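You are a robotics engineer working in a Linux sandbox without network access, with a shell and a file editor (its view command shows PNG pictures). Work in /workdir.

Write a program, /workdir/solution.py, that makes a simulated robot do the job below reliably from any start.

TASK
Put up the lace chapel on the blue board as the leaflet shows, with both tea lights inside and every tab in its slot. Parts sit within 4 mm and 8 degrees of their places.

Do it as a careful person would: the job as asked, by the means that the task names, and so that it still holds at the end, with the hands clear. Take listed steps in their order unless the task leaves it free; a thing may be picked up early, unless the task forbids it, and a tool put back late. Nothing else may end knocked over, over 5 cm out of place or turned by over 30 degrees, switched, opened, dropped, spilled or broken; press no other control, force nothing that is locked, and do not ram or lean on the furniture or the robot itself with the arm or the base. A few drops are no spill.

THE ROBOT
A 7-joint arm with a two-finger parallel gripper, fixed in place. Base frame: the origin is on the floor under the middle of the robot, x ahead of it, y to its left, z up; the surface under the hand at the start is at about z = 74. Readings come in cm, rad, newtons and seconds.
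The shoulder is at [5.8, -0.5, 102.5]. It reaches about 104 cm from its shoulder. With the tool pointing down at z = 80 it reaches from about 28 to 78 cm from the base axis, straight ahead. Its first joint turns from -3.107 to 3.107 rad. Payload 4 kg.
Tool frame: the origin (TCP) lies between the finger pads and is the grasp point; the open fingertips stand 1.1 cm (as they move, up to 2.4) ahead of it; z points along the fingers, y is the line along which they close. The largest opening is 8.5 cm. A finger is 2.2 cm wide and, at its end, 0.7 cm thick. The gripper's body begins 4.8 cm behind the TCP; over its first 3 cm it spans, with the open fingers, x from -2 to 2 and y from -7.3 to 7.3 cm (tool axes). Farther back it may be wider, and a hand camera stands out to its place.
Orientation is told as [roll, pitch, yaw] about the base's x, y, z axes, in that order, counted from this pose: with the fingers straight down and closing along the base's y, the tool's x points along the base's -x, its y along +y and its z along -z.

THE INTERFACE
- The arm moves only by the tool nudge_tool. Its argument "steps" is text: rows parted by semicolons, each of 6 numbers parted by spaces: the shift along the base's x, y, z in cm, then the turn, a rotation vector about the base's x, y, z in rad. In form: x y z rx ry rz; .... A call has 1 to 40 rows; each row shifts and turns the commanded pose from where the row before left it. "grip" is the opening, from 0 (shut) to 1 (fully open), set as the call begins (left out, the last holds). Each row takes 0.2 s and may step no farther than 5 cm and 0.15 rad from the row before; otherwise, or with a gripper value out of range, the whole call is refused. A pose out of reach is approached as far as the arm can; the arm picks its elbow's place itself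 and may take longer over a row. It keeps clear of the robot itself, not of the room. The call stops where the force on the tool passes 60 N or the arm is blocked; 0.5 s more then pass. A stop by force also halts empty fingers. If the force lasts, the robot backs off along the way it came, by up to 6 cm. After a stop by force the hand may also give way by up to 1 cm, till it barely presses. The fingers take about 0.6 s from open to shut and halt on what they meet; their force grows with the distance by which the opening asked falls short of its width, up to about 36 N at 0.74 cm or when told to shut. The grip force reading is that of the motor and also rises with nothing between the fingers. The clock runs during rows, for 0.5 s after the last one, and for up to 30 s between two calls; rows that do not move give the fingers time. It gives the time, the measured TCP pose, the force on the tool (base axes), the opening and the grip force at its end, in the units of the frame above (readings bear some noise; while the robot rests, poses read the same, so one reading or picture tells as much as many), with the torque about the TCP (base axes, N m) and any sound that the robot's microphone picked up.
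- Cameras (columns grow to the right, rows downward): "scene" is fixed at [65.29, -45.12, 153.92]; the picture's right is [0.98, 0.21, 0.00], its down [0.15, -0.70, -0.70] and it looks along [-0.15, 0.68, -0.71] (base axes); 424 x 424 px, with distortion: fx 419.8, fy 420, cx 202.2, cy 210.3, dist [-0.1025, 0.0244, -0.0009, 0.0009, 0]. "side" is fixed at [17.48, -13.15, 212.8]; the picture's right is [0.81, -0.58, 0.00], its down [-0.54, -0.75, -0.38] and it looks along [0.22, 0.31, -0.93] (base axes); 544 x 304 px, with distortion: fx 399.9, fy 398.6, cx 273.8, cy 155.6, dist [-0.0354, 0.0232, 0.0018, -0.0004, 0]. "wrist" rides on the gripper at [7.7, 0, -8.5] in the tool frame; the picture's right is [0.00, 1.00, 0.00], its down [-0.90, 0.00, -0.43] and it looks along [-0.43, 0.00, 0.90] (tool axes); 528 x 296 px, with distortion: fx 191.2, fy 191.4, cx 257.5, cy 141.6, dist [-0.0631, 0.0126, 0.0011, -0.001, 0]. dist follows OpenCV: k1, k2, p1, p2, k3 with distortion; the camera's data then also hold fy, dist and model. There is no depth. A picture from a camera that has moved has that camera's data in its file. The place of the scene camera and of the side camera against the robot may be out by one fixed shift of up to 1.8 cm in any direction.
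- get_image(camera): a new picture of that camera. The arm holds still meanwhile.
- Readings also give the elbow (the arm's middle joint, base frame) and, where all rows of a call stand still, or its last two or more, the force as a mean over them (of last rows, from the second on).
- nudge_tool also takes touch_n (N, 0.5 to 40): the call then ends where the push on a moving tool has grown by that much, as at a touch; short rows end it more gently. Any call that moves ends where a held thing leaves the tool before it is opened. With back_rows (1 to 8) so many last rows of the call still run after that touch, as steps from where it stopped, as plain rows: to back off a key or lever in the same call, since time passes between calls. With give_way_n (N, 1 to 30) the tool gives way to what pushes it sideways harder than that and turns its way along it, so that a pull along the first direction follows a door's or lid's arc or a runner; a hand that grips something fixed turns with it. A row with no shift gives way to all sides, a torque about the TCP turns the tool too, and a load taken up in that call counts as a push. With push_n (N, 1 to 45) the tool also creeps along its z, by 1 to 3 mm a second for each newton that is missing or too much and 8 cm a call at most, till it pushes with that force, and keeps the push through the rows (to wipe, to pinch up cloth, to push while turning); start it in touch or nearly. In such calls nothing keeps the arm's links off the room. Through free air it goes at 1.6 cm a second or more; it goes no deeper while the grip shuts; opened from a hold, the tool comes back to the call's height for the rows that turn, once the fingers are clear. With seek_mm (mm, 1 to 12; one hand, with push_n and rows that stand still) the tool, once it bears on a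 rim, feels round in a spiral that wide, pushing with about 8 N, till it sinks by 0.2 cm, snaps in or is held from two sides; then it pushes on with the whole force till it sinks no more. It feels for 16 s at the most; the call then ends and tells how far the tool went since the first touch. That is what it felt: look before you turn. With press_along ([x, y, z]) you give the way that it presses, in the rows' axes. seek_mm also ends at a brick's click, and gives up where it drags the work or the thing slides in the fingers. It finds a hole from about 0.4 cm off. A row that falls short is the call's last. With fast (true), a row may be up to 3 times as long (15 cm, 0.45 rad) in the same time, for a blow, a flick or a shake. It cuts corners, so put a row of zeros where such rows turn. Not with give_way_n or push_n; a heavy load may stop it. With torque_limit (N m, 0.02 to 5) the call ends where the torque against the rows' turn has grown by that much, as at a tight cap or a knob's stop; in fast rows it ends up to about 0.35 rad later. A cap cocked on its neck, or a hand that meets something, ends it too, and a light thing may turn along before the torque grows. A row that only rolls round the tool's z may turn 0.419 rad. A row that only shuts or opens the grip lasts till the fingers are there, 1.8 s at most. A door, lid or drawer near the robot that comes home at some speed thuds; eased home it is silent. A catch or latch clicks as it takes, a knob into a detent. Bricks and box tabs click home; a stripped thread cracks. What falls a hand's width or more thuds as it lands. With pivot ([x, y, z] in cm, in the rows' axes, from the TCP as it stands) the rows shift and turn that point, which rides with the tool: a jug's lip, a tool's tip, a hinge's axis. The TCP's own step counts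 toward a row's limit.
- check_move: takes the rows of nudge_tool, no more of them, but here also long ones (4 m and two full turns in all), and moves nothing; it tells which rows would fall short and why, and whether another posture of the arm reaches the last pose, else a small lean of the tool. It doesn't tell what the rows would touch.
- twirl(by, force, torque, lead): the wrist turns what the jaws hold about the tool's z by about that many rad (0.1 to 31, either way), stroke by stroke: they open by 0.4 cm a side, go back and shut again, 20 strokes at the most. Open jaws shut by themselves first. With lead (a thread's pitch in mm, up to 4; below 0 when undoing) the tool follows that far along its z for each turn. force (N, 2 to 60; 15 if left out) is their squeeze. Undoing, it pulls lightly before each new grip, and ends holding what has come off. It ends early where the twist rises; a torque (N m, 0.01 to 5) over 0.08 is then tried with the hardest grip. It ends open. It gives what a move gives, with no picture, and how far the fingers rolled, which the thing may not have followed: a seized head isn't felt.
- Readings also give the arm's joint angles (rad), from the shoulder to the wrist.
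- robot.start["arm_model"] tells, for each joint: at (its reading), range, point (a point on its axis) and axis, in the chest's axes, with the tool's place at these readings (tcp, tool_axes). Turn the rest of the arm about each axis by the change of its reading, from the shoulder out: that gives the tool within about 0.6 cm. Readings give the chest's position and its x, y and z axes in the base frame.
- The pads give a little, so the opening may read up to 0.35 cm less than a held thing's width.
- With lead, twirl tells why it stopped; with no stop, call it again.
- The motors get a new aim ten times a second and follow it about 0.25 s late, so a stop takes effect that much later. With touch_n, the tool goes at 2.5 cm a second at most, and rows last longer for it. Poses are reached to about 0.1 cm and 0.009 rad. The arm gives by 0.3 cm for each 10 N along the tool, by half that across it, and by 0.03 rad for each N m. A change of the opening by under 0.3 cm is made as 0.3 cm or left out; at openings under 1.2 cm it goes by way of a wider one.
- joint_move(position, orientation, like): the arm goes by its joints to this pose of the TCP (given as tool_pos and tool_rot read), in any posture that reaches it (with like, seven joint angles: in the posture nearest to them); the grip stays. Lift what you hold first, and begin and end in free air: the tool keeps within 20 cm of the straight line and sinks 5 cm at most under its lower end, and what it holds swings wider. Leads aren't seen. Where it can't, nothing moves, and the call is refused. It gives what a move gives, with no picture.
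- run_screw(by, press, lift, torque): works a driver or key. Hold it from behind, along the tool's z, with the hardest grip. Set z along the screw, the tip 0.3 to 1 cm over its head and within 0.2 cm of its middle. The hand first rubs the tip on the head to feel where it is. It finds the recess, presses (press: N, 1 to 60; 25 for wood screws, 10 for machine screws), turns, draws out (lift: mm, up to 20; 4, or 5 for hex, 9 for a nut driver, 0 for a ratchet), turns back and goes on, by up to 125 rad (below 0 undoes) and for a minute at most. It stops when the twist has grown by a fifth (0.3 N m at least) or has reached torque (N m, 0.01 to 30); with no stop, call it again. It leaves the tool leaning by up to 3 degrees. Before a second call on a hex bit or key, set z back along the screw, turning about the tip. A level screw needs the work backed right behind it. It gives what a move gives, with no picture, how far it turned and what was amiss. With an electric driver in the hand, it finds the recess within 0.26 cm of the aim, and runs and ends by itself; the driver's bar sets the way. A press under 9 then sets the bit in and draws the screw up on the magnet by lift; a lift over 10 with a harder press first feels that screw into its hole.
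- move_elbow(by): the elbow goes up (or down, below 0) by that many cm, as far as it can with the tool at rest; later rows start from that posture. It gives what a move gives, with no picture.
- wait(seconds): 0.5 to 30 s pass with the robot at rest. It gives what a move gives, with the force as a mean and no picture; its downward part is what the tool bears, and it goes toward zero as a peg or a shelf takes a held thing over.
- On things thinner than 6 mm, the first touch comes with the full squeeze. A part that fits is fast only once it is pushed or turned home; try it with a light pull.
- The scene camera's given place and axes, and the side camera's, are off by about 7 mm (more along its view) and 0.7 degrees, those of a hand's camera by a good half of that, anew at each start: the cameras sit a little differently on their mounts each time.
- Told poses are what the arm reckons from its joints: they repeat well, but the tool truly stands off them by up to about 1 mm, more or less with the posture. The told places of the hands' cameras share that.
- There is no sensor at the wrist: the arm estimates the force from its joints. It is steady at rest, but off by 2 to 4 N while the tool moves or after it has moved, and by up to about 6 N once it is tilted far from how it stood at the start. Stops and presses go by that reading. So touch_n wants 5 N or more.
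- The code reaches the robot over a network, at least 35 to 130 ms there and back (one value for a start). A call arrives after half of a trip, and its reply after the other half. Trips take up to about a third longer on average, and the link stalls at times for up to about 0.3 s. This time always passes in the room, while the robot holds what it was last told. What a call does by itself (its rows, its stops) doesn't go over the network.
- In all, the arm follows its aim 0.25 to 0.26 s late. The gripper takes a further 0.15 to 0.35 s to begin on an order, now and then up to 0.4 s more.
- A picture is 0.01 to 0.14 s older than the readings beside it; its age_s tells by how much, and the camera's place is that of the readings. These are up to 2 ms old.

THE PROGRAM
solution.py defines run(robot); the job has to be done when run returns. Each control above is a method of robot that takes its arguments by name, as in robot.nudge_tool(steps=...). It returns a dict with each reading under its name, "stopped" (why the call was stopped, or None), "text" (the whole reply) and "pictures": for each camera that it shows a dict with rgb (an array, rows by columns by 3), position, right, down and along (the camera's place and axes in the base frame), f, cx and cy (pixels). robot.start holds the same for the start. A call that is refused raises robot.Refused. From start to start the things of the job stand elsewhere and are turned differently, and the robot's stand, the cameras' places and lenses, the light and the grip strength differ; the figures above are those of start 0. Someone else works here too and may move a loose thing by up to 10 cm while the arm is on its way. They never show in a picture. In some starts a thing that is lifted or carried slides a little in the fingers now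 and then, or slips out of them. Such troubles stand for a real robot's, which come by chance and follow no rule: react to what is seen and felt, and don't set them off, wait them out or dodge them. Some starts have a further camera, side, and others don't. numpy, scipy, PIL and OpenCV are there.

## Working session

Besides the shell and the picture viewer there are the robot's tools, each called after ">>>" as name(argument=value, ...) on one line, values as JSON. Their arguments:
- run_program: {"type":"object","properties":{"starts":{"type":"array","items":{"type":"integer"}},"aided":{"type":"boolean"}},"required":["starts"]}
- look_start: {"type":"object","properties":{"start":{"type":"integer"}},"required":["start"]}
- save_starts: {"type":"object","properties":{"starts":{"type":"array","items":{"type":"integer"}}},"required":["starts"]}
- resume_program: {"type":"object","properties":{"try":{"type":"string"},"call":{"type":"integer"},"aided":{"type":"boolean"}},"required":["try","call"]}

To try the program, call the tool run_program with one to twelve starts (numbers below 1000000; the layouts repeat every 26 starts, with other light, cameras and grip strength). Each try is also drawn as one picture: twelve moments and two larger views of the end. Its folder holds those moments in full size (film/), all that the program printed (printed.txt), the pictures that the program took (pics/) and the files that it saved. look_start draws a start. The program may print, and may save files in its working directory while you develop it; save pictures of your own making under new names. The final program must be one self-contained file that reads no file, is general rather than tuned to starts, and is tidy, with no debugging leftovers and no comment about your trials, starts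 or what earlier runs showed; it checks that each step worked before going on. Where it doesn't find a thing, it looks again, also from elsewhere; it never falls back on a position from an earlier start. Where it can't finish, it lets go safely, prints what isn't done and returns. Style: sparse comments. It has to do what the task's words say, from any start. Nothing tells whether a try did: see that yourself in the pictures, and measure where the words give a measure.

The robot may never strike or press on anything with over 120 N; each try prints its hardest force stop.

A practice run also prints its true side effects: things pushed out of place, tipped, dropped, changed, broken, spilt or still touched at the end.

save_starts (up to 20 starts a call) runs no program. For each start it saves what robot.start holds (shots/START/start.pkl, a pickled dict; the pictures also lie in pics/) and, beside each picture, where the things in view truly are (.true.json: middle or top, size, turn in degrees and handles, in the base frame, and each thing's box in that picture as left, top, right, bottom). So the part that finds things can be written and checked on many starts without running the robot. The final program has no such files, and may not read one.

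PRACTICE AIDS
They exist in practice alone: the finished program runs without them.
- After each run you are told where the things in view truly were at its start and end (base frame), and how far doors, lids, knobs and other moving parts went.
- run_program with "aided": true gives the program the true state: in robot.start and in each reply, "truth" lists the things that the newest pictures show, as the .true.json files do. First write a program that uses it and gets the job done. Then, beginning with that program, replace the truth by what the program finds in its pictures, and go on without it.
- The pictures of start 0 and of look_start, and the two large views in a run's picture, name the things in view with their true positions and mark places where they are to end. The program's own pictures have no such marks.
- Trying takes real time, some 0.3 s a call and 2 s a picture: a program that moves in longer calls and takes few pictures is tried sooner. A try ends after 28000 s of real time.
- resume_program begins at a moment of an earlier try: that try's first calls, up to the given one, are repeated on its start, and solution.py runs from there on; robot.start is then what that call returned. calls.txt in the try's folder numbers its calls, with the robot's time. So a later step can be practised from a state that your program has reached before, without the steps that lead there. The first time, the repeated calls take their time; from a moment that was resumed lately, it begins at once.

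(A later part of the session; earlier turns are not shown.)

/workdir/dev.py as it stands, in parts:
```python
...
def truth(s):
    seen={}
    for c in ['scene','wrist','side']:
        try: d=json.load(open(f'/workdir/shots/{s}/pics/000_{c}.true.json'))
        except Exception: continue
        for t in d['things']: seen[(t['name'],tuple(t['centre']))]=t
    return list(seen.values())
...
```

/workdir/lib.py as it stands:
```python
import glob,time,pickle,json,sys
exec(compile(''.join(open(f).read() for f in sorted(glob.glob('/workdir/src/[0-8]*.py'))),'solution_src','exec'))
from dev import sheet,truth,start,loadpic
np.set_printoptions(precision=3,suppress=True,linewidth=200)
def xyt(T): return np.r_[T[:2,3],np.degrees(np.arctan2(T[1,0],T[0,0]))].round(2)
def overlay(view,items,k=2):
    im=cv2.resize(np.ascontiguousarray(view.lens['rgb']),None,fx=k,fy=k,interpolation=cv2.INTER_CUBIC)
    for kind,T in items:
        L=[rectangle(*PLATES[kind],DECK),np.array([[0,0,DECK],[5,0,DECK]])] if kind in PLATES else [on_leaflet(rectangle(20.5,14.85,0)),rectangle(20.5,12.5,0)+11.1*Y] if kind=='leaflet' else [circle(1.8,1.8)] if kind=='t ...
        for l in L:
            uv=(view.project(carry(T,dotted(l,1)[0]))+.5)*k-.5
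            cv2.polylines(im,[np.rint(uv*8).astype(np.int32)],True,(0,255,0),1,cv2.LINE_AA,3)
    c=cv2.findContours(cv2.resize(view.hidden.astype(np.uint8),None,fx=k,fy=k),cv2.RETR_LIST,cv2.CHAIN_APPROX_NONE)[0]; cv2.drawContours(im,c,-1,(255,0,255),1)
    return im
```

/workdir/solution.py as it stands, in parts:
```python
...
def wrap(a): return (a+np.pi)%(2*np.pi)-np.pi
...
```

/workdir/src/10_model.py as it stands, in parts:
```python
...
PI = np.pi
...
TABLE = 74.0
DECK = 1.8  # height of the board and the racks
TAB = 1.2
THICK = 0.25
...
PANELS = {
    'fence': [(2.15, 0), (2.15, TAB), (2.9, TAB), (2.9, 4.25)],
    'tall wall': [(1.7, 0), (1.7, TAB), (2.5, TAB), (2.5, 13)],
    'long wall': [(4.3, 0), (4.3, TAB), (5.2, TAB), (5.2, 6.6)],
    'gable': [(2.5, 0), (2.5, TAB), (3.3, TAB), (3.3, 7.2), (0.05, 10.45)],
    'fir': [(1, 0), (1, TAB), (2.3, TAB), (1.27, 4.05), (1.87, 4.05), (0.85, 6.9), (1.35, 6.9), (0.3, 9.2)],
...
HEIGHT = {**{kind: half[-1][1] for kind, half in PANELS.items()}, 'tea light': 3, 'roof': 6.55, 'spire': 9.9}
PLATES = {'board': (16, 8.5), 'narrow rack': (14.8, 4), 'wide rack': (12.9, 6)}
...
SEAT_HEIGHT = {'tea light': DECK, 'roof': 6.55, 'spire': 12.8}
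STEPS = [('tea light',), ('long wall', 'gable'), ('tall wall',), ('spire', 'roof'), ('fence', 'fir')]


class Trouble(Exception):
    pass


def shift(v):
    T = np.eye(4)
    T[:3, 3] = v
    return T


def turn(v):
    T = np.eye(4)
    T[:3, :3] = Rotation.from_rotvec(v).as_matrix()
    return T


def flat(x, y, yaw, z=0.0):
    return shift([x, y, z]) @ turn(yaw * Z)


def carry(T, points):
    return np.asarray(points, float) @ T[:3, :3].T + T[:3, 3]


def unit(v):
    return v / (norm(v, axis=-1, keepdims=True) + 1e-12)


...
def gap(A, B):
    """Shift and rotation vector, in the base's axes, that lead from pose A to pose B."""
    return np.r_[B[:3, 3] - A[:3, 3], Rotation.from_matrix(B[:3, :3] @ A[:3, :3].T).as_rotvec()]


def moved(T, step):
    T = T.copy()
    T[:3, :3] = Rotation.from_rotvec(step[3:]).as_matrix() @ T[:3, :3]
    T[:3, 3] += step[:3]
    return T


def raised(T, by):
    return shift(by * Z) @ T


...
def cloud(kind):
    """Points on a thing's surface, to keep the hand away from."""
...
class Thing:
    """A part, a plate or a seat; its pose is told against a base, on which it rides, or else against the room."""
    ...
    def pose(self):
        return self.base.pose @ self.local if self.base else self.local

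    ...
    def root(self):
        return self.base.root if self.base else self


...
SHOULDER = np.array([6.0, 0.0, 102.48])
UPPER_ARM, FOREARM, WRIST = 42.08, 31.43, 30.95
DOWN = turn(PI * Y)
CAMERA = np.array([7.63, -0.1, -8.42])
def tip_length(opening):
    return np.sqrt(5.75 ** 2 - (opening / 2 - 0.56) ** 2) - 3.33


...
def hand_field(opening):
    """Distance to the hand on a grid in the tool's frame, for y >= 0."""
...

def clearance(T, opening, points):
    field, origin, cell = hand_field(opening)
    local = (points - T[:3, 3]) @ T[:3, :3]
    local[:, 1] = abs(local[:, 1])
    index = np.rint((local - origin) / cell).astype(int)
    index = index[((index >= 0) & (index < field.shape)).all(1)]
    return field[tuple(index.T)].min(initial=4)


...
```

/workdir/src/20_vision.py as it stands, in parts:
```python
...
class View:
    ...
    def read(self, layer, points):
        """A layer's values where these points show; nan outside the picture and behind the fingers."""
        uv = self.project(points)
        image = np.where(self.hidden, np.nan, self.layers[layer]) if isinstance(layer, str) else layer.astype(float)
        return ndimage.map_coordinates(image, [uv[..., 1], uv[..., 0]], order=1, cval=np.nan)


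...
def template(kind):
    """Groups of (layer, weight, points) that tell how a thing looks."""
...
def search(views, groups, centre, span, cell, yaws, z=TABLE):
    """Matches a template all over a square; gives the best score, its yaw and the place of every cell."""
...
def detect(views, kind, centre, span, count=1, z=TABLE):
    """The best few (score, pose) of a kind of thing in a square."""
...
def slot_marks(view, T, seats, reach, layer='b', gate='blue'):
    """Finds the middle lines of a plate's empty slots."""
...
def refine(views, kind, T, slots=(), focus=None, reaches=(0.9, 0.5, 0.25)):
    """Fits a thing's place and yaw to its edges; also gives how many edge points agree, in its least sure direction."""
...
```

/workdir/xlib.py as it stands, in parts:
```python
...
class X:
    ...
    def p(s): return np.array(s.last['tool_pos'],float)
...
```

View /workdir/v/a.png

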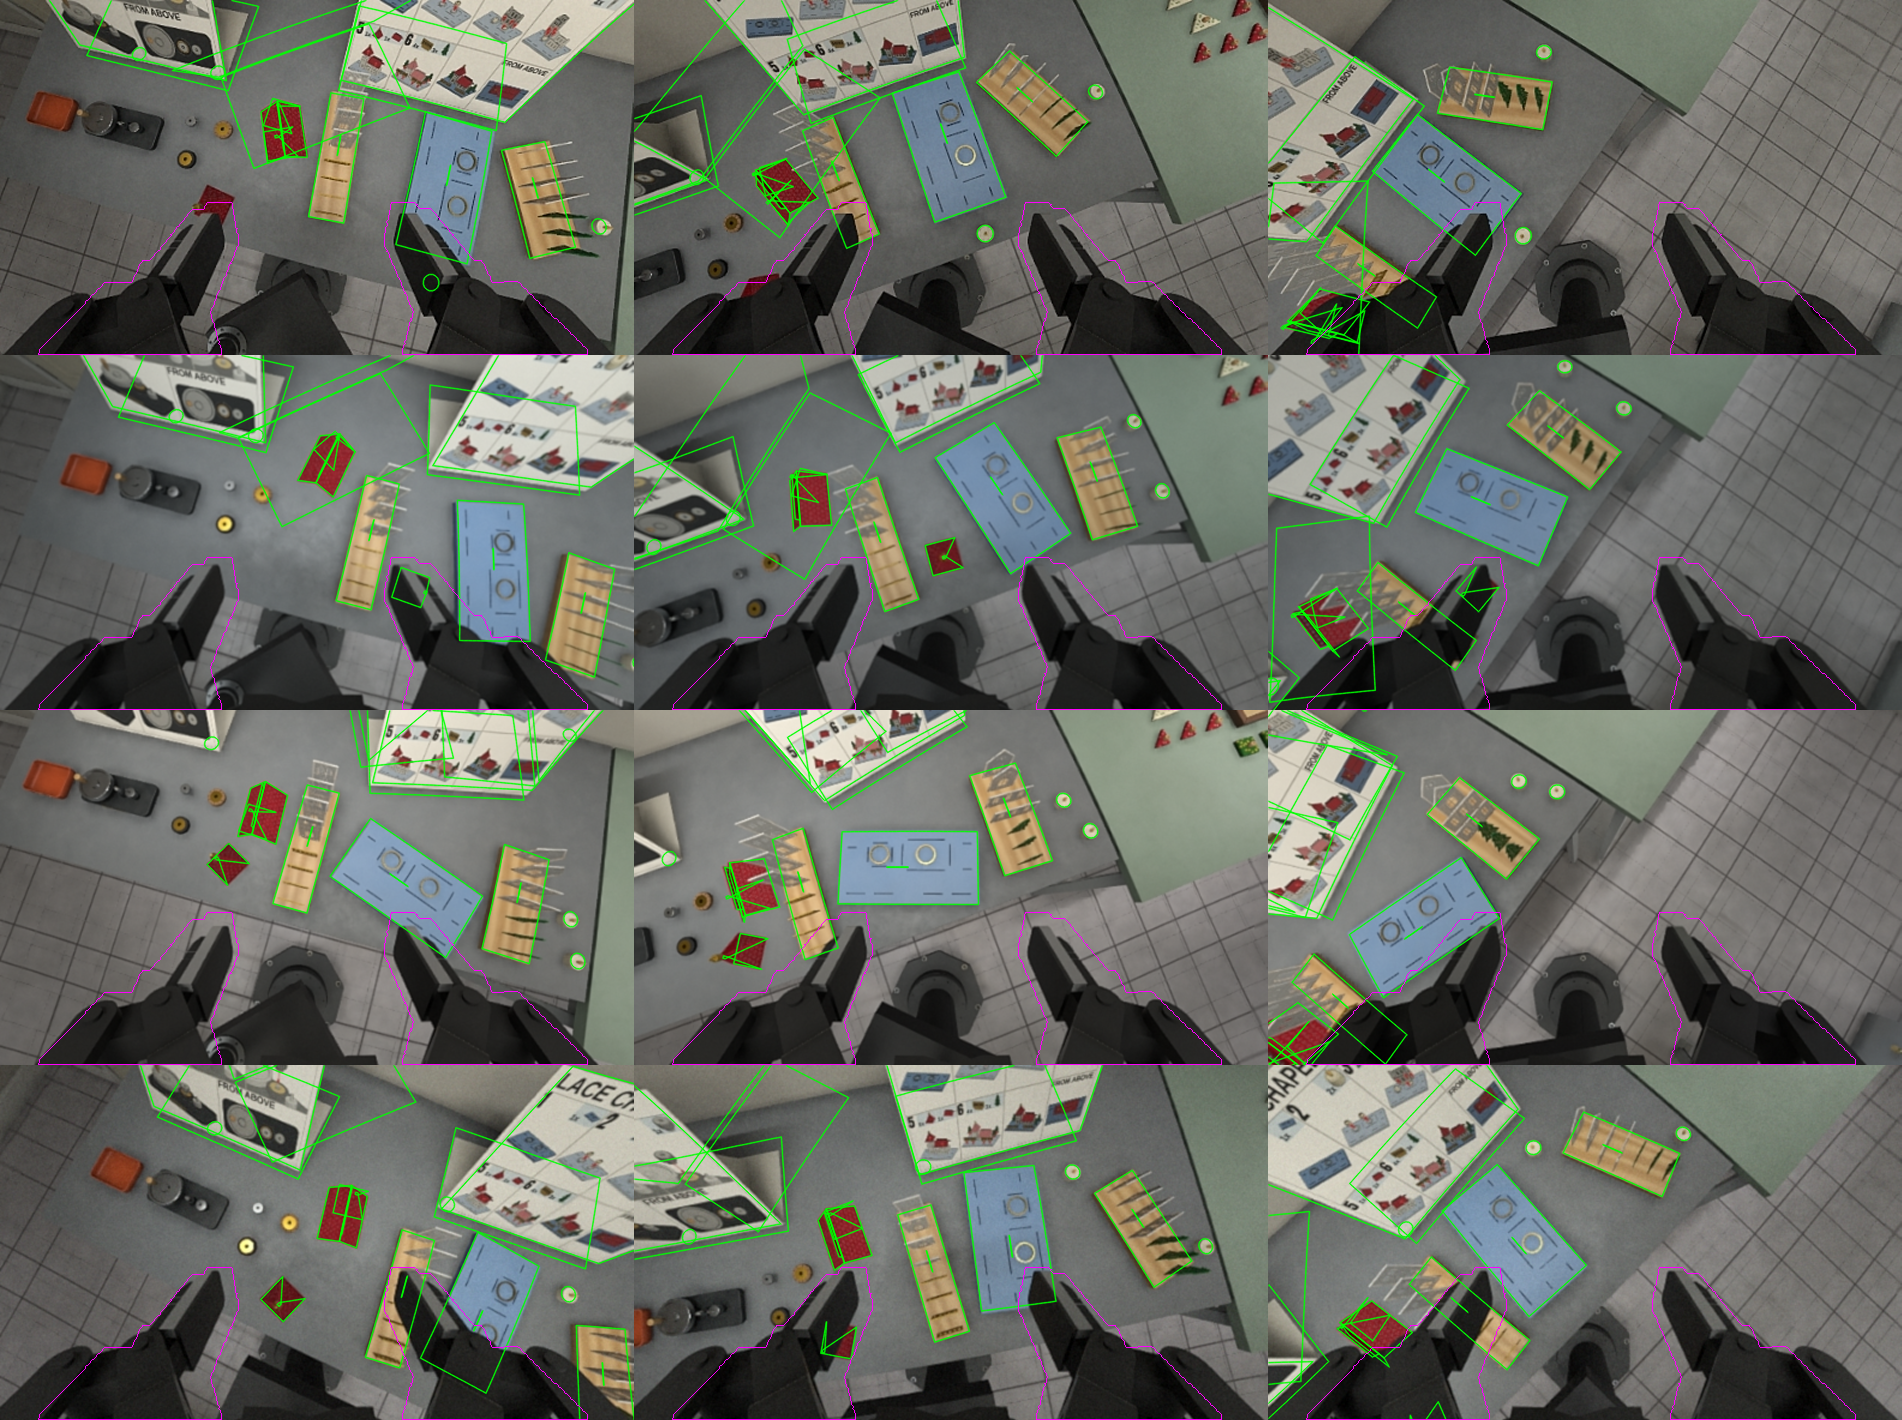

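```bash
cd /workdir && python3 - <<'EOF'
s=open('src/10_model.py').read()
s=s[:s.index('def clearance(')]+'''def clearance(poses, opening, points):
    """The hand's distance, up to 4, from the nearest of the points at each pose."""
    field, origin, cell = hand_field(opening)
    poses = np.reshape(poses, (-1, 4, 4)).astype(np.float32)
    local = (points.astype(np.float32) - poses[:, None, :3, 3]) @ poses[:, :3, :3]
    local[..., 1] = abs(local[..., 1])
    index = np.rint((local - origin) / cell).astype(np.int32)
    inside = ((index >= 0) & (index < field.shape)).all(-1)
    distances = np.full(inside.shape, 4, np.float32)
    distances[inside] = field[tuple(index[inside].T)]
    return distances.min(1, initial=4)


def joints(T):
    """Joint angles with the elbow up, and the distance from shoulder to wrist, for one pose or many."""
    wrist = T[..., :3, 3] - WRIST * T[..., :3, 2] - SHOULDER
    span = np.clip(norm(wrist, axis=-1), 12, UPPER_ARM + FOREARM - 0.01)
    base = np.arctan2(wrist[..., 1], wrist[..., 0])
    elbow = PI - np.arccos((UPPER_ARM ** 2 + FOREARM ** 2 - span ** 2) / (2 * UPPER_ARM * FOREARM))
    lift = (np.arctan2(norm(wrist[..., :2], axis=-1), wrist[..., 2])
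            - np.arccos((UPPER_ARM ** 2 + span ** 2 - FOREARM ** 2) / (2 * UPPER_ARM * span)))
    R = Rotation.from_euler('ZY', np.stack([base, lift + elbow], -1)).inv().as_matrix() @ T[..., :3, :3]
    hand = (np.arctan2(R[..., 1, 2], R[..., 0, 2]), np.arccos(np.clip(R[..., 2, 2], -1, 1)),
            np.arctan2(-R[..., 2, 1], R[..., 2, 0]))
    return np.array([base, lift, elbow, *hand]), norm(wrist, axis=-1)


def tool_at(q):
    return (shift(SHOULDER) @ turn(q[0] * Z) @ turn(q[1] * Y) @ shift(UPPER_ARM * Z) @ turn(q[2] * Y)
            @ shift(FOREARM * Z) @ turn(q[3] * Z) @ turn(q[4] * Y) @ turn((q[5] + PI) * Z) @ shift(WRIST * Z))


def strain(T):
    """Above 0 where a pose lies at the edge of what the arm can take."""
    q, span = joints(T)
    return np.max([span - 72.3, 26 - span, 20 * (q[4] - 1.95), 20 * (0.25 - q[4]), 10 * (abs(q[3]) - 1.9),
                   10 * (abs(q[5]) - 2.75)], 0)


def column(T, top):
    """Poses from T up to a height, drawn back along the fingers' plane where they would be out of reach."""
    inward = unit((SHOULDER - T[:3, 3] + WRIST * T[:3, 2]) * [1, 1, 0])
    back = unit(np.cross(T[:3, 1], Z))
    back = back * np.sign(back @ inward) if abs(back @ inward) > 0.45 else inward
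    path = [T]
    for z in np.linspace(T[2, 3], top, max(0, int(np.ceil((top - T[2, 3]) / 2))) + 1)[1:]:
        options = np.array([shift(back * d + (z - path[-1][2, 3]) * Z) @ path[-1] for d in np.arange(0, 5, 0.25)])
        path.append(options[np.maximum(strain(options), 0).argmin()])
    return path


def swing(A, B):
    start, end = joints(A)[0], joints(B)[0]
    count = int(max(norm(gap(A, B)[:3]) / 3, abs(end - start).max() / 0.11)) + 2
    return [tool_at(q) for q in np.linspace(start, end, count)[1:-1]]
'''
s=s.replace("('spire', 'roof'), ('fence', 'fir')]","('spire', 'roof'), ('fence',), ('fir',)]")
s=s.replace('''class Trouble(Exception):
    pass
''','''class Trouble(Exception):
    pass


class Dropped(Trouble):
    pass
''')
open('src/10_model.py','w').write(s)
EOF
cat > src/30_arm.py <<'EOF'


# ---------------------------------------------------------------- moving

class Arm:
    def __init__(self, robot):
        self.robot, self.mount = robot, np.eye(4)
        self.take(robot.start)
        self.aim = self.pose

    def take(self, reply):
        self.pose = shift(reply['tool_pos']) @ turn(Rotation.from_euler('xyz', reply['tool_rot']).as_rotvec()) @ DOWN
        self.force, self.opening = np.array(reply['force'], float), reply['grip_width']
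        self.angles = reply['joint angles']

    def look(self):
        return View(self.robot.get_image(camera='wrist')['pictures']['wrist'], self.opening, self.mount)

    def unwind(self, T):
        """Goes to a pose by the joints, so that the elbow ends up."""
        orientation = Rotation.from_matrix((T @ DOWN)[:3, :3]).as_euler('xyz')
        self.take(self.robot.joint_move(position=T[:3, 3].tolist(), orientation=orientation.tolist(),
                                        like=np.insert(joints(T)[0], 2, 0).tolist()))
        self.aim = self.pose

    def follow(self, path, pace=4.5, opening=None, touch=None, free=True):
        """Moves through the poses, by at most `pace` a row; tells whether a touch ended the move."""
        rows = []
        for A, B in zip([self.aim] + path, path):
            step = gap(A, B)
            count = max(1, int(np.ceil(max(norm(step[:3]) / pace, norm(step[3:]) / 0.14))))
            rows += [step / count] * count
        options = {} if opening is None else {'grip': opening / 8.5}
        if touch:
            options['touch_n'] = touch
        for chunk in np.array_split(rows, (len(rows) + 39) // 40):
            reply = self.robot.nudge_tool(steps='; '.join(' '.join(f'{v:.5f}' for v in row) for row in chunk), **options)
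            self.take(reply)
            reason = reply['stopped'] or ('out of reach' in reply['text'] and 'a pose was out of reach')
            if reason:
                self.aim = self.pose
                if 'as was asked' in reason:
                    return True
                raise (Dropped if 'left the tool' in reason else Trouble)(reason.split(';')[0])
        error = gap(path[-1], self.pose)
        self.aim = moved(path[-1], error * (0 if not free else 1 if norm(error[:3]) > 0.5 else 0.2))
        return False

    def grip(self, opening):
        self.follow([self.aim] * 3, opening=opening, free=False)

    def steer(self, goal, point):
        """The aim that brings a point of the tool over its place at `goal`, allowing for the arm's present error."""
        error = carry(self.aim, point) - carry(self.pose, point)
        return shift(np.clip(error, -0.12, 0.12) * [0.8, 0.8, 0]) @ goal

    def press(self, goal, point, beyond=0.35):
        """Sinks in small steps till something bears the tool; gives the height that is left over the goal."""
        rest, height = self.force[2], self.aim[2, 3] - goal[2, 3]
        while height > -beyond:
            height -= 0.2
            self.follow([self.steer(raised(goal, height), point)], free=False)
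            lag, push = self.pose[2, 3] - self.aim[2, 3], self.force[2] - rest
            trace('   h %.2f lag %.2f push %.1f err' % (height, lag, push), np.round((carry(self.pose, point) - carry(goal, point)) @ goal[:3, :3], 2)[:2])
            if push > 8 or (push > 3 and lag > 0.2):
                break
        return self.pose[2, 3] - goal[2, 3]
EOF
cat > src/40_job.py <<'EOF'


# ---------------------------------------------------------------- choosing grasps

def jaw(kind):
    """A part's width between the pads, and the opening that goes round it."""
    return {'tea light': (3.55, 5.2), 'spire': (1.45, 3.2)}.get(kind, (THICK, 1.3))


def symmetries(kind):
    count = {'tea light': 16, 'spire': 4}.get(kind, 2)
    return np.array([turn(2 * PI * i / count * Z) for i in range(count)])


@lru_cache(None)
def grasps(kind):
    """Tool poses in a part's frame, and a cost for each."""
    poses, costs = [], []
    for lean in np.radians(np.arange(-45, 46, 7.5)):
        dip = 1.1 * abs(np.sin(lean))
        if kind == 'tea light':
            tips = [(-np.sin(lean), 0.55 + dip, 0, 0)]
        elif kind == 'spire':
            tips = [(-1.4 * np.sin(lean), 7.7 - 1.4 * np.cos(lean), yaw, 0) for yaw in np.arange(4) * PI / 8]
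        elif kind == 'roof':
            tips = [(-np.sin(lean), 5.05 + dip, 0, 0)]
        else:
            offsets = {'long wall': (0, 1.5, 3), 'fence': (0, 0.8, 1.6), 'fir': (0,)}.get(kind, (0, 1))
            tips = [(x - 1.3 * np.sin(lean), max(HEIGHT[kind] - depth, TAB + 0.45 + dip), 0,
                     0.4 * abs(x) + 0.8 * (3.9 - depth))
                    for x in {sign * x for x in offsets for sign in (1, -1)} for depth in (3.9, 3.2, 2.5, 1.8)]
        for x, z, yaw, cost in tips:
            G = turn(yaw * Z) @ shift([x, 0, z]) @ turn(lean * Y) @ DOWN @ shift(-tip_length(jaw(kind)[0]) * Z)
            inside = carry(inv(G), cloud(kind))
            if (inside[:, 2] > -3.5 - np.clip(abs(inside[:, 0]) - 2.5, 0, 4)).all():
                poses.append(G)
                costs.append(cost + 2 * abs(lean) + 2 * lean ** 2)
    return np.array(poses), np.array(costs)


class Access:
    """What it costs to have the hand at one place in each grasp, depending on which neighbours stand there."""

    def __init__(self, spot, fixed, changing):
        self.poses = spot.pose @ symmetries(spot.kind)[:, None] @ grasps(spot.kind)[0]
        self.shape, poses = self.poses.shape[:2], self.poses.reshape(-1, 4, 4)
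        corners = np.array([(10.2, 0, -9, 1), (8.5, 0, -14.4, 1), (-5.6, 0, -8.7, 1)])
        self.base = (20 * np.maximum(0, np.maximum(strain(poses), strain(raised(poses, 5))))
                     + 0.3 * np.maximum(0, strain(raised(poses, 15))) + 0.15 * joints(poses)[0][5] ** 2
                     + 10 * np.maximum(0, TABLE + DECK + 1.5 - (poses[:, 2] @ corners.T).min(1)))
        usable = self.base < self.base.min() + 40

        def room(thing):
            points = carry(thing.pose, cloud(thing.kind))
            points = points[norm((points - spot.pose[:3, 3])[:, :2], axis=1) < 25]
            if thing.kind == 'spire':
                points = np.concatenate([points - d * Z for d in (0, 1.5, 3)])
            distances = np.zeros(len(poses))
            distances[usable] = clearance(poses[usable], jaw(spot.kind)[1], points)
            return distances - (thing.kind == 'leaflet')

        self.room = np.min([room(thing) for thing in fixed if thing is not spot.root], 0)
        self.rooms = {thing: room(thing) for thing in changing if thing is not spot}
        self.costs = lru_cache(None)(self.costs)

    def costs(self, present):
        room = np.min([self.room] + [self.rooms[thing] for thing in present if thing in self.rooms], 0)
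        return (self.base + 2 * np.maximum(0, 1.4 - room) ** 2 + 60 * np.maximum(0, 0.4 - room)).reshape(self.shape)


def plan(parts, seats, fixed):
    """The next transfer in the easiest order for a step: the part, its seat, the grasp and the part's turn there."""
    picks = {part: Access(part, fixed, parts) for part in parts}
    puts = {seat: Access(seat, fixed + parts, seats) for seat in seats}

    @lru_cache(None)
    def best(left, filled):
        options = []
        for part, seat in product(parts, seats):
            if part in left and seat not in filled and part.kind == seat.kind:
                pick, put = picks[part].costs(left), puts[seat].costs(filled)
                total = pick.min(0) + put.min(0) + grasps(part.kind)[1]
                g = total.argmin()
                first, second = symmetries(part.kind)[[pick[:, g].argmin(), put[:, g].argmin()]]
                options.append((total[g] + best(left - {part}, filled | {seat})[0],
                                part, seat, first @ grasps(part.kind)[0][g], second @ first.T))
        return min(options, key=lambda option: option[0], default=(0,))

    trace('plan cost %.1f' % best(frozenset(parts), frozenset())[0])
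    return best(frozenset(parts), frozenset())[1:]


# ---------------------------------------------------------------- the job

WANTED = [('board', 1, 0.7), ('narrow rack', 1, 0.6), ('wide rack', 1, 0.6), ('roof', 1, 0.55), ('spire', 1, 0.62),
          ('tea light', 2, 0.72)]


def overview(azimuth, tilt, radius=42):
    return (shift(SHOULDER) @ turn(np.radians(azimuth) * Z) @ shift([radius, 0, 26]) @ turn(-np.radians(tilt) * Y)
            @ turn(PI * Z) @ DOWN @ shift(-CAMERA))


class Job:
    def __init__(self, robot):
        self.arm = Arm(robot)
        self.things = []
        self.board = self.held = self.hold = None

    def occupant(self, seat):
        return next((thing for thing in self.things if thing.base is seat), None)

    def empty_slots(self, plate):
        return [seat for seat in plate.seats if seat.kind in PANELS and not self.occupant(seat)]

    def obstacles(self):
        return np.concatenate([np.zeros((0, 3))] + [carry(thing.pose, cloud(thing.kind)) for thing in self.things])

    def room_along(self, path, points):
        room = clearance(path, 5.2, points).min()
        if self.held:
            body = cloud(self.held.kind)
            low, high = body.min(0) - 2.5 * Z, body.max(0)
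            for T in path:
                local = carry(inv(T @ self.hold), points)
                room = min(room, norm(local - np.clip(local, low, high), axis=1).min())
        return room

    def go_over(self, goal, above=0, opening=None):
        """Rises, and crosses to a pose over the goal; gives the way down from there."""
        points, start, routes = self.obstacles(), self.arm.aim, []
        for top in np.arange(max(goal[2, 3] + above, TABLE + 18), max(goal[2, 3] + above + 1, TABLE + 50), 2):
            up, down = column(start, top), column(goal, top)[::-1]
            across = [up[-1]] + swing(up[-1], down[0]) + [down[0]]
            routes.append((self.room_along(across, points), up[1:-1] + across, down))
            if routes[-1][0] > 2.5:
                break
        room, path, down = max(routes, key=lambda route: route[0])
        trace('go over z %.1f room %.1f strain %.1f' % (down[0][2, 3], room, strain(np.array(path + down)).max()))
        self.arm.follow(path)
        if opening is not None and abs(opening - self.arm.opening) > 0.2:
            self.arm.grip(opening)
        return down

    def descend(self, down, height):
        """Follows a way down to a height over its end."""
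        end = column(down[-1], down[-1][2, 3] + height)[-1]
        self.arm.follow([T for T in down if end[2, 3] + 0.5 < T[2, 3] < self.arm.aim[2, 3]] + [end])

    def survey(self):
        arm, views = self.arm, []
        arm.follow(column(arm.aim, TABLE + 38), opening=0)
        arm.unwind(overview(np.degrees(joints(arm.aim)[0][0]), 25))
        rounds = [[(70, 28), (60, 50), (25, 28), (10, 50), (-20, 28), (-40, 45)],
                  [(-60, 25), (-10, 40, 55), (0, 12), (45, 40, 55), (50, 12), (95, 25)]]
        for stations in rounds:
            for station in stations:
                arm.follow(swing(arm.aim, overview(*station)) + [overview(*station)])
                views.append(arm.look())
            missing = self.identify(views)
            if not missing:
                self.calibrate()
                for view in views:
                    view.pose = view.told @ arm.mount
                for thing in self.things:
                    if not thing.base and thing.kind not in ('board', 'leaflet'):
                        thing.local = refine(views, thing.kind, thing.local)[0]
                return
        raise Trouble('not found: ' + ', '.join(missing))

    def identify(self, views):
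        """Finds everything in the views; gives the kinds that are missing."""
        self.things = [Thing('leaflet', T) for score, T in detect(views, 'leaflet', (45, 0), 90, 4)
                       if score > 0.38 and unit(T[:2, 3]) @ T[:2, 1] > 0.4]
        missing = []
        for kind, count, least in WANTED:
            found = detect(views, kind, (40, 0), 85, count + 4)
            trace(kind, [(round(score, 2), xyt(T).tolist()) for score, T in found if self.vacant(T[:3, 3])][:count + 1])
            found = [T for score, T in found if score > least and self.vacant(T[:3, 3]) and norm(T[:2, 3]) < 105]
            missing += [kind] * (len(found) < count)
            self.things += [Thing(kind, refine(views, kind, T)[0]) for T in found[:count]]
        for plate in [thing for thing in self.things if thing.seats]:
            if plate.kind == 'board':
                self.board, slots = plate, self.empty_slots(plate)
                plate.local = max(plate.local @ symmetries('board'),
                                  key=lambda T: sum(len(slot_marks(view, T, slots, 0.7).points) for view in views))
            else:
                self.things += [Thing(seat.kind, np.eye(4), seat) for seat in plate.seats]
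        trace([(t.kind, xyt(t.pose).tolist()) for t in self.things if not t.base])
        return missing

    def vacant(self, point, but=None):
        for thing in self.things:
            if thing is not but and not thing.base:
                local, body = carry(inv(thing.pose), point)[:2], cloud(thing.kind)[:, :2]
                if (local > body.min(0) - 1).all() and (local < body.max(0) + 1).all():
                    return False
        return True

    def calibrate(self):
        views, board, points = [], self.board, self.obstacles()
        stations = [(0, 24, 0), (0, 11, -2.1), (0, 11, -1), (-7, 16, -0.5), (0, 11, 0), (7, 16, 0.5), (0, 11, 1),
                    (0, 11, 2.1)]
        for x, height, spin in stations:
            spot = carry(board.pose, [x, 0, height])
            T = shift(spot) @ turn((np.arctan2(spot[1], spot[0] - SHOULDER[0]) + PI + spin) * Z) @ DOWN
            T = next((U for U in column(T, TABLE + 36) if clearance(U, 1.3, points)[0] > 2.5), None)
            if T is not None:
                path = swing(self.arm.aim, T) + [T]
                self.arm.follow(path if clearance(path, 1.3, points).min() > 2.5 else self.go_over(T))
                before = board.pose
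                view = self.locate(board)
                views = [view] + (views if norm(gap(before, board.pose)[:3]) < 1.5 else [])
        self.arm.mount, board.local, error = calibrate(views, board.pose, self.empty_slots(board))
        trace('mount', gap(np.eye(4), self.arm.mount).round(4), xyt(board.pose), 'error %.3f' % error, len(views))

    def sight(self, thing, view, focus=None):
        """Updates a thing's pose from a view, also if it has been moved; tells whether it was seen."""
        kind, slots, old = thing.kind, self.empty_slots(thing), thing.pose
        found = [(score, T) for score, T in detect([view], kind, old[:2, 3], 12, 3)
                 if kind in PLATES or self.vacant(T[:3, 3], thing)]
        score, other = found[0] if found else (0, old)
        T, support = refine([view], kind, old, slots, focus)
        kept = search([view], template(kind), T[:2, 3], 0, 0.25, [np.arctan2(T[1, 0], T[0, 0])])[0].item()
        trace('sight', kind, 'best %.2f kept %.2f support %.0f' % (score, kept, support), xyt(T), 'moved', xyt(inv(old) @ T))
        if kept < score - 0.12 or support < 3:
            other = min(other @ symmetries(kind), key=lambda U: norm(gap(old, U)[3:]))
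            (T, support), kept = refine([view], kind, other, slots, focus), score
            trace('   other', xyt(T), support)
        if support < 3 or kept < (0.3 if kind in PLATES else 0.5):
            return False
        thing.local = T
        return True

    def locate(self, thing):
        """Finds a thing from where the hand is, or else from elsewhere; gives the view that showed it."""
        offset = thing.pose[:3, 3] - SHOULDER
        azimuth = np.degrees(np.arctan2(offset[1], offset[0]))
        for station in (None, (azimuth, 25, min(norm(offset[:2]), 55)), (azimuth + 20, 35), (azimuth - 20, 35)):
            if station:
                self.go_over(overview(*station))
            view = self.arm.look()
            if self.sight(thing, view):
                return view
        raise Trouble(f'the {thing.kind} is not to be seen')

    def reach(self, plate, local, above, opening=None):
        """Brings the hand over a pose that rides on a thing, which may be moved meanwhile; gives the way down."""
        for _ in range(4):
            goal = plate.pose @ local
            down = self.go_over(goal, above, opening)
            self.locate(plate)
            if norm(gap(goal, plate.pose @ local)[:3]) < 1.5 and norm(gap(down[0], self.arm.aim)[:3]) < 1:
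                return column(plate.pose @ local, down[0][2, 3])[::-1]
            if not self.held:
                return None
        raise Trouble(f'the {plate.kind} does not show from above')

    def pick(self, part, G):
        arm, root, (width, opening) = self.arm, part.root, jaw(part.kind)
        down = self.reach(root, inv(root.pose) @ part.pose @ G, 9, opening)
        if not down:
            return False
        hover = HEIGHT[part.kind] - G[2, 3] + 3.8
        self.descend(down, hover)
        self.sight(root, arm.look(), (inv(root.pose) @ part.pose)[:3, 3])
        goal = part.pose @ G
        if norm(gap(goal, down[-1])[:3]) > 1:
            return False
        way = column(goal, goal[2, 3] + hover)[::-1]
        arm.follow(way[:1])
        if arm.follow(way[1:], touch=8) and arm.pose[2, 3] > goal[2, 3] + 0.3:
            raise Trouble(f'the hand met something on its way to the {part.kind}')
        before = arm.pose
        arm.grip(0)
        trace('gripped', arm.opening, gap(goal, arm.pose).round(3), arm.force, 'q', arm.angles)
        if abs(arm.opening - width) > 0.12 + 0.08 * width:
            arm.grip(opening)
            raise Trouble(f'the fingers did not get the {part.kind}')
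        self.held, self.hold = part, inv(before) @ part.pose
        self.hold[:3, :3], self.hold[1, 3] = inv(G)[:3, :3], 0
        self.hold[:3, :3] = (turn(-(gap(goal, before)[3:] @ goal[:3, 1]) * Y) @ self.hold)[:3, :3]
        self.things.remove(part)
        snap(arm, 'held')
        arm.follow([raised(arm.aim, 2.5)], pace=0.6, free=False)
        snap(arm, 'lifted')
        return True

    def check_hold(self):
        if self.arm.opening < 0.4 * jaw(self.held.kind)[0]:
            raise Dropped('the fingers are empty')

    def feel_height(self, goal):
        """Lowers the held part to just over where it would bear at `goal`; corrects the hold if it bears sooner."""
        arm = self.arm
        if arm.follow([raised(goal, 0.45)], pace=0.3, touch=5):
            arm.follow([raised(arm.aim, 0.4)])
            early = arm.press(goal, self.hold[:3, 3])
            trace('SLID %.2f' % early)
            self.hold = self.hold @ shift(-early * Z)
            arm.follow([raised(goal, early + 0.45)], free=False)

    def insert(self, seat, twist):
        arm, plate = self.arm, seat.base

        def tool(along=0.0, across=0.0, height=0.0):
            return seat.pose @ shift([along, across, height]) @ twist @ inv(self.hold)

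        self.descend(self.reach(plate, inv(plate.pose) @ tool(0, 0.8, TAB), 5), 4.5)
        self.check_hold()
        self.feel_height(tool(0, 0.8, TAB))
        for along in (0, 0, 0.3, -0.3, 0.6, -0.6):
            arm.follow([tool(0, 0.8, TAB + 0.45)])
            self.sight(plate, arm.look(), seat.local[:3, 3])
            for across in (0, 0.07, -0.07, 0.14, -0.14):
                arm.follow([tool(along, across, TAB + 0.45)], free=False)
                self.check_hold()
                left = arm.press(tool(along, across), self.hold[:3, 3])
                trace('TRY', seat.kind, along, across, 'toolside %.0f' % (tool()[:3, 1] @ seat.pose[:3, 1]), 'left %.2f' % left)
                if left < 0.25:
                    return
                arm.follow([tool(along, across, TAB + 0.3)], pace=0.5, free=False)
        raise Trouble(f'the {seat.kind} does not go into its slot')

    def set_down(self, seat, twist):
        arm, plate = self.arm, seat.base
        self.descend(self.reach(plate, seat.local @ twist @ inv(self.hold), 6), 3)
        self.sight(plate, arm.look(), seat.local[:3, 3])
        self.check_hold()
        goal = seat.pose @ twist @ inv(self.hold)
        arm.follow([raised(goal, 3)])
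        if arm.follow([raised(goal, 0.7)], pace=0.3, touch=5):
            arm.follow([raised(arm.aim, 0.4)])
        left = arm.press(goal, self.hold[:3, 3], 0.8)
        trace('SET', seat.kind, 'left %.2f' % left)

    def release(self, seat, twist):
        arm, part = self.arm, self.held
        arm.follow([raised(arm.aim, max(0, arm.pose[2, 3] - arm.aim[2, 3]))], free=False)
        arm.grip(jaw(part.kind)[1])
        part.base, part.local, self.held = seat, twist, None
        self.things.append(part)
        arm.follow(column(arm.aim, arm.aim[2, 3] + 6), pace=1.5)
        snap(arm, 'released')

    def build(self):
        for kinds in STEPS:
            failures = {}
            while True:
                parts = [t for t in self.things if t.kind in kinds and t.root is not self.board and failures.get(t, 0) < 3]
                seats = [seat for seat in self.board.seats if seat.kind in kinds and not self.occupant(seat)]
                if not parts:
                    break
                part, seat, G, twist = plan(parts, seats, [t for t in self.things if t not in parts])
                trace('==', part.kind, xyt(part.pose), 'to', xyt(seat.local), 'grasp', G[:3, 3].round(1), 'lean %.0f' % np.degrees(np.arccos(-G[2, 2])))
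                try:
                    if self.pick(part, G):
                        (self.insert if part.kind in PANELS else self.set_down)(seat, twist)
                        self.release(seat, twist)
                    else:
                        failures[part] = failures.get(part, 0) + 0.5
                except Trouble as trouble:
                    trace('TROUBLE', trouble, xyt(self.arm.pose), self.arm.pose[2, 3])
                    failures[part] = failures.get(part, 0) + 1.5
                    snap(self.arm, 'trouble')
                    self.arm.grip(jaw(part.kind)[1])
                    if self.held:
                        self.things.append(part)
                        self.held = None

    def finish(self):
        self.arm.follow(column(self.arm.aim, TABLE + 34))
        snap(self.arm, 'end')


def run(robot):
    job = Job(robot)
    try:
        job.survey()
        job.build()
    except Trouble as trouble:
        print('Stopped:', trouble)
    job.finish()
EOF
cat > src/85_debug.py <<'EOF'


def xyt(T): return np.r_[T[:2, 3], np.degrees(np.arctan2(T[1, 0], T[0, 0]))].round(2)
STATE = dict(n=0, t=0, log=None)
np.set_printoptions(suppress=True, linewidth=200)
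def trace(*a):
    if STATE['log']: print('%4d %6.1f' % (STATE['n'], STATE['t']), *a, file=STATE['log'], flush=True)
    elif STATE.get('echo'): print(*a)
def snap(arm, tag):
    arm.robot.get_image(camera='wrist'); trace('snap', tag)
EOF
cat > src/90_wrap.py <<'EOF'
class Spy:
    def __init__(s, r): s.r = r; s.start = r.start; s.Refused = r.Refused; s.calls = []
    def __getattr__(s, name):
        def f(**k):
            out = getattr(s.r, name)(**k); STATE['n'] += 1; STATE['t'] = out.get('time_s', STATE['t'])
            s.calls.append((STATE['n'], name, k, {a: b for a, b in out.items() if a != 'pictures'}))
            odd = {a: b for a, b in out.items() if 'sound' in a or 'reach' in a or (a == 'stopped' and b)}
            if odd: trace('!!', odd)
            return out
        return f
_run = run
def run(robot):
    import pickle
    STATE['log'] = open('log.txt', 'w'); spy = Spy(robot)
    try: _run(spy)
    finally: pickle.dump(spy.calls, open('calls.pkl', 'wb'))
EOF
cat > t2.py <<'EOF'
from lib import *
def world(s):
    T=truth(s); j=Job.__new__(Job); j.held=None
    b=[t for t in T if 'board' in t['name']][0]; j.board=Thing('board',flat(*b['centre'][:2],np.radians(b['yaw']),74)); j.things=[j.board]
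    for kind,a,c in (('narrow rack',['fence'],['tall']),('wide rack',['fir'],['long','gable'])):
        A=np.array([t['centre'] for t in T if any(n in t['name'] for n in a)]);C=np.array([t['centre'] for t in T if any(n in t['name'] for n in c)])
        d=C.mean(0)-A.mean(0); p=Thing(kind,flat(*np.r_[A,C].mean(0)[:2],np.arctan2(d[1],d[0]),74)); j.things+=[p]+[Thing(q.kind,np.eye(4),q) for q in p.seats]
    return j
if __name__=='__main__':
  for s in range(26):
    j=world(s); o=[]; t0=time.time()
    for kinds in STEPS:
        while True:
            parts=[t for t in j.things if t.kind in kinds and t.root is not j.board]; seats=[q for q in j.board.seats if q.kind in kinds and not j.occupant(q)]
            if not parts: j.things+=[Thing(q.kind,np.eye(4),q) for q in seats]; break
            part,seat,G,tw=plan(parts,seats,[t for t in j.things if t not in parts]); j.things.remove(part)
            pts=np.concatenate([carry(t.pose,cloud(t.kind)) for t in j.things if t.kind not in PLATES]); A=part.pose@G; B=seat.pose@tw@G
            cs=[np.array(column(T,T[2,3]+15)) for T in (A,B)]; c=min(clearance(c,1.3,pts).min() for c in cs); st=max(strain(c).max() for c in cs)
            o.append('%s%.0f'%(part.kind[:2],np.degrees(np.arccos(-G[2,2])))+('/c%.1f'%c if c<.5 else '')+('/S%.1f'%st if st>0.05 else ''))
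            part.base,part.local=seat,tw; j.things.append(part)
    print(s,'%.0fs'%(time.time()-t0),*o)
EOF
python3 t2.py
```

```text
0 3s lo0 ga15 ga8 lo0 ta0 ta0 ta0 ta0 fe8 fe0 fe0 fe15/c0.3 fi0/c0.2 fi0 fi0
1 4s ga0 lo0 lo0 ga0 ta0 ta0 ta0 ta0 fe8 fe0 fe8 fe23/c0.5 fi0 fi0 fi8
2 3s lo0 ga23 ga15 lo8 ta0 ta0 ta0 ta0 fe8 fe0 fe23/c0.5 fe0 fi0/c0.2 fi0 fi0
3 4s lo0 ga23 ga15 lo0 ta0 ta0 ta0 ta0 fe8 fe23/c0.5 fe8 fe0 fi8 fi0 fi0
4 3s ga8 lo0 lo0 ga8 ta0 ta0 ta0 ta0 fe8 fe0 fe0 fe15/c0.3 fi0 fi8 fi0
5 4s ga0 lo0 lo0 ga0 ta0 ta0 ta0 ta0 fe8 fe8 fe23/c0.5 fe0 fi8 fi0 fi0
6 4s lo0 ga15 ga8 lo0 ta0 ta0 ta0 ta0 fe8 fe8 fe23/c0.5 fe0 fi0 fi0 fi8
7 4s lo0 ga15 ga8 lo0 ta0 ta0 ta0 ta0 fe8 fe8 fe23/c0.5 fe0 fi8 fi0 fi0
8 4s ga8 lo0 lo0 ga8 ta0 ta0 ta0 ta0 fe8 fe0 fe8 fe23/c0.5 fi8 fi0 fi0
9 4s lo0 ga23 ga15 lo0 ta0 ta0 ta0 ta0 fe0 fe38/c-0.2 fe8 fe0 fi8 fi0 fi0
10 4s ga23 lo15 lo8 ga30 ta0 ta0 ta0 ta0 fe0 fe23/c0.5 fe8 fe0 fi8 fi0 fi8
11 4s ga23 lo8 lo0 ga30 ta0 ta0 ta0 ta0 fe45 fe0 fe0 fe15 fi8 fi8 fi8
12 4s lo0 ga23 ga15 lo0 ta0 ta0 ta0 ta0 fe8 fe23/c0.5 fe8 fe0 fi0 fi8 fi0
13 4s ga0 lo0 lo0 ga0 ta0 ta0 ta0 ta0 fe8 fe0 fe0 fe45/c-0.2 fi8 fi0 fi0
14 4s lo0 ga15 lo8 ga30 ta0 ta0 ta0 ta0 fe23/c0.5 fe0 fe0 fe0 fi0 fi8 fi0
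15 4s ga0 lo0 lo0 ga0 ta0 ta0 ta0 ta0 fe8 fe0 fe23/c0.5 fe0 fi0 fi0 fi8/S0.6
16 2s lo0 ga23 lo0 ga38 ta0 ta0 ta0 ta0 fe0 fe8 fe38/c-0.2 fe0 fi0 fi8 fi0
17 4s lo0 ga15 lo0 ga23 ta0 ta0 ta0 ta0 fe8 fe23/c0.5 fe8 fe0 fi0 fi8 fi0
18 4s lo0 ga38 ga23 lo15 ta0 ta30 ta0 ta0 fe0 fe8 fe23/c0.5 fe8 fi0 fi8 fi0
19 3s ga23 lo8 lo0 ga30 ta0 ta0 ta0 ta0 fe23/c0.5 fe0 fe0 fe0 fi15 fi8 fi0
20 4s ga0 lo0 lo0 ga0 ta0 ta0 ta0 ta0 fe8 fe23/c0.5 fe0 fe0 fi15/S0.3 fi0 fi0
21 3s ga0 lo0 lo0 ga8 ta0 ta0 ta0 ta0 fe8 fe23/c0.5 fe0 fe0 fi8 fi0 fi0
22 4s ga0 lo0 lo0 ga8 ta0 ta0 ta0 ta0 fe8 fe23/c0.5 fe0 fe0 fi8 fi0 fi0
23 3s lo0 ga15 ga0 lo0 ta0 ta0 ta0 ta0 fe0 fe0 fe23/c0.5 fe0 fi0 fi8 fi0
24 3s lo0 ga15 ga0 lo0 ta0 ta0 ta0 ta0 fe8 fe0 fe0 fe23/c0.5 fi0 fi8/S2.8 fi0
25 3s ga15 lo8 lo0 ga30 ta0 ta8 ta0 ta0 fe23/c0.5 fe0 fe0 fe0 fi0 fi0/c-1.0/S1.1 fi0
```

```bash
cd /workdir && cat > ed.py <<'EOF'
import glob
def rep(old,new,count=1):
    hits=[f for f in sorted(glob.glob('/workdir/src/*.py')) if old in open(f).read()]
    assert len(hits)==1,(hits,old)
    s=open(hits[0]).read(); assert count==0 or s.count(old)==count,(s.count(old),old)
    open(hits[0],'w').write(s.replace(old,new))
def between(a,b,new):
    hits=[f for f in sorted(glob.glob('/workdir/src/*.py')) if a in open(f).read()]
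    assert len(hits)==1,(hits,a)
    s=open(hits[0]).read(); i=s.index(a); j=s.index(b,i+1) if b else len(s)
    open(hits[0],'w').write(s[:i]+new+s[j:])
EOF
python3 - <<'EOF'
from ed import *
rep("10 * (abs(q[5]) - 2.75)], 0)","np.minimum(span - 66, 10 * (abs(q[5]) - 2.85))], 0)")
rep("for d in (0, 1.5, 3)])","for d in range(0, 9)])")
rep('''def swing(A, B):
    start, end = joints(A)[0], joints(B)[0]
''','''def swing(A, B, spin):
    """Poses between two others, evenly spaced in the joints; `spin` is the last joint's reading at the first."""
    start, end = joints(A)[0], joints(B)[0]
    start[5] = spin + wrap(start[5] - spin)
''')
rep("swing(up[-1], down[0])","swing(up[-1], down[0], self.arm.angles[6])")
rep("swing(arm.aim, overview(*station))","swing(arm.aim, overview(*station), arm.angles[6])")
rep("swing(self.arm.aim, T)","swing(self.arm.aim, T, self.arm.angles[6])")
EOF
python3 t2.py | awk '{printf "%s %s:",$1,$2; for(i=3;i<=NF;i++) if ($i ~ /\//) printf " %s",$i; printf "; "}'; cat src/*.py > solution.py
```

```text
0 3s: fe15/c0.3 fi0/c0.2; 1 5s: fe23/c0.5; 2 3s: fe23/c0.5 fi0/c0.2; 3 4s: fe23/c0.5; 4 3s: fe15/c0.3; 5 5s: fe23/c0.5; 6 4s: fe23/c0.5; 7 5s: fe23/c0.5; 8 5s: fe23/c0.5; 9 4s: fe38/c-0.2; 10 4s: fe23/c0.5; 11 5s: fe23/c0.5; 12 5s: fe23/c0.5; 13 4s: fe38/c-0.2; 14 5s: fe23/c0.5; 15 5s: fe23/c0.5; 16 3s: fe38/c-0.2; 17 5s: fe23/c0.5; 18 5s: fe23/c0.5; 19 4s: fe23/c0.5; 20 5s: fe23/c0.5; 21 3s: fe23/c0.5; 22 5s: fe23/c0.5; 23 3s: fe23/c0.5; 24 4s: fe23/c0.5; 25 3s: fe23/c0.5 fi0/c-1.0/S1.1; 
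```

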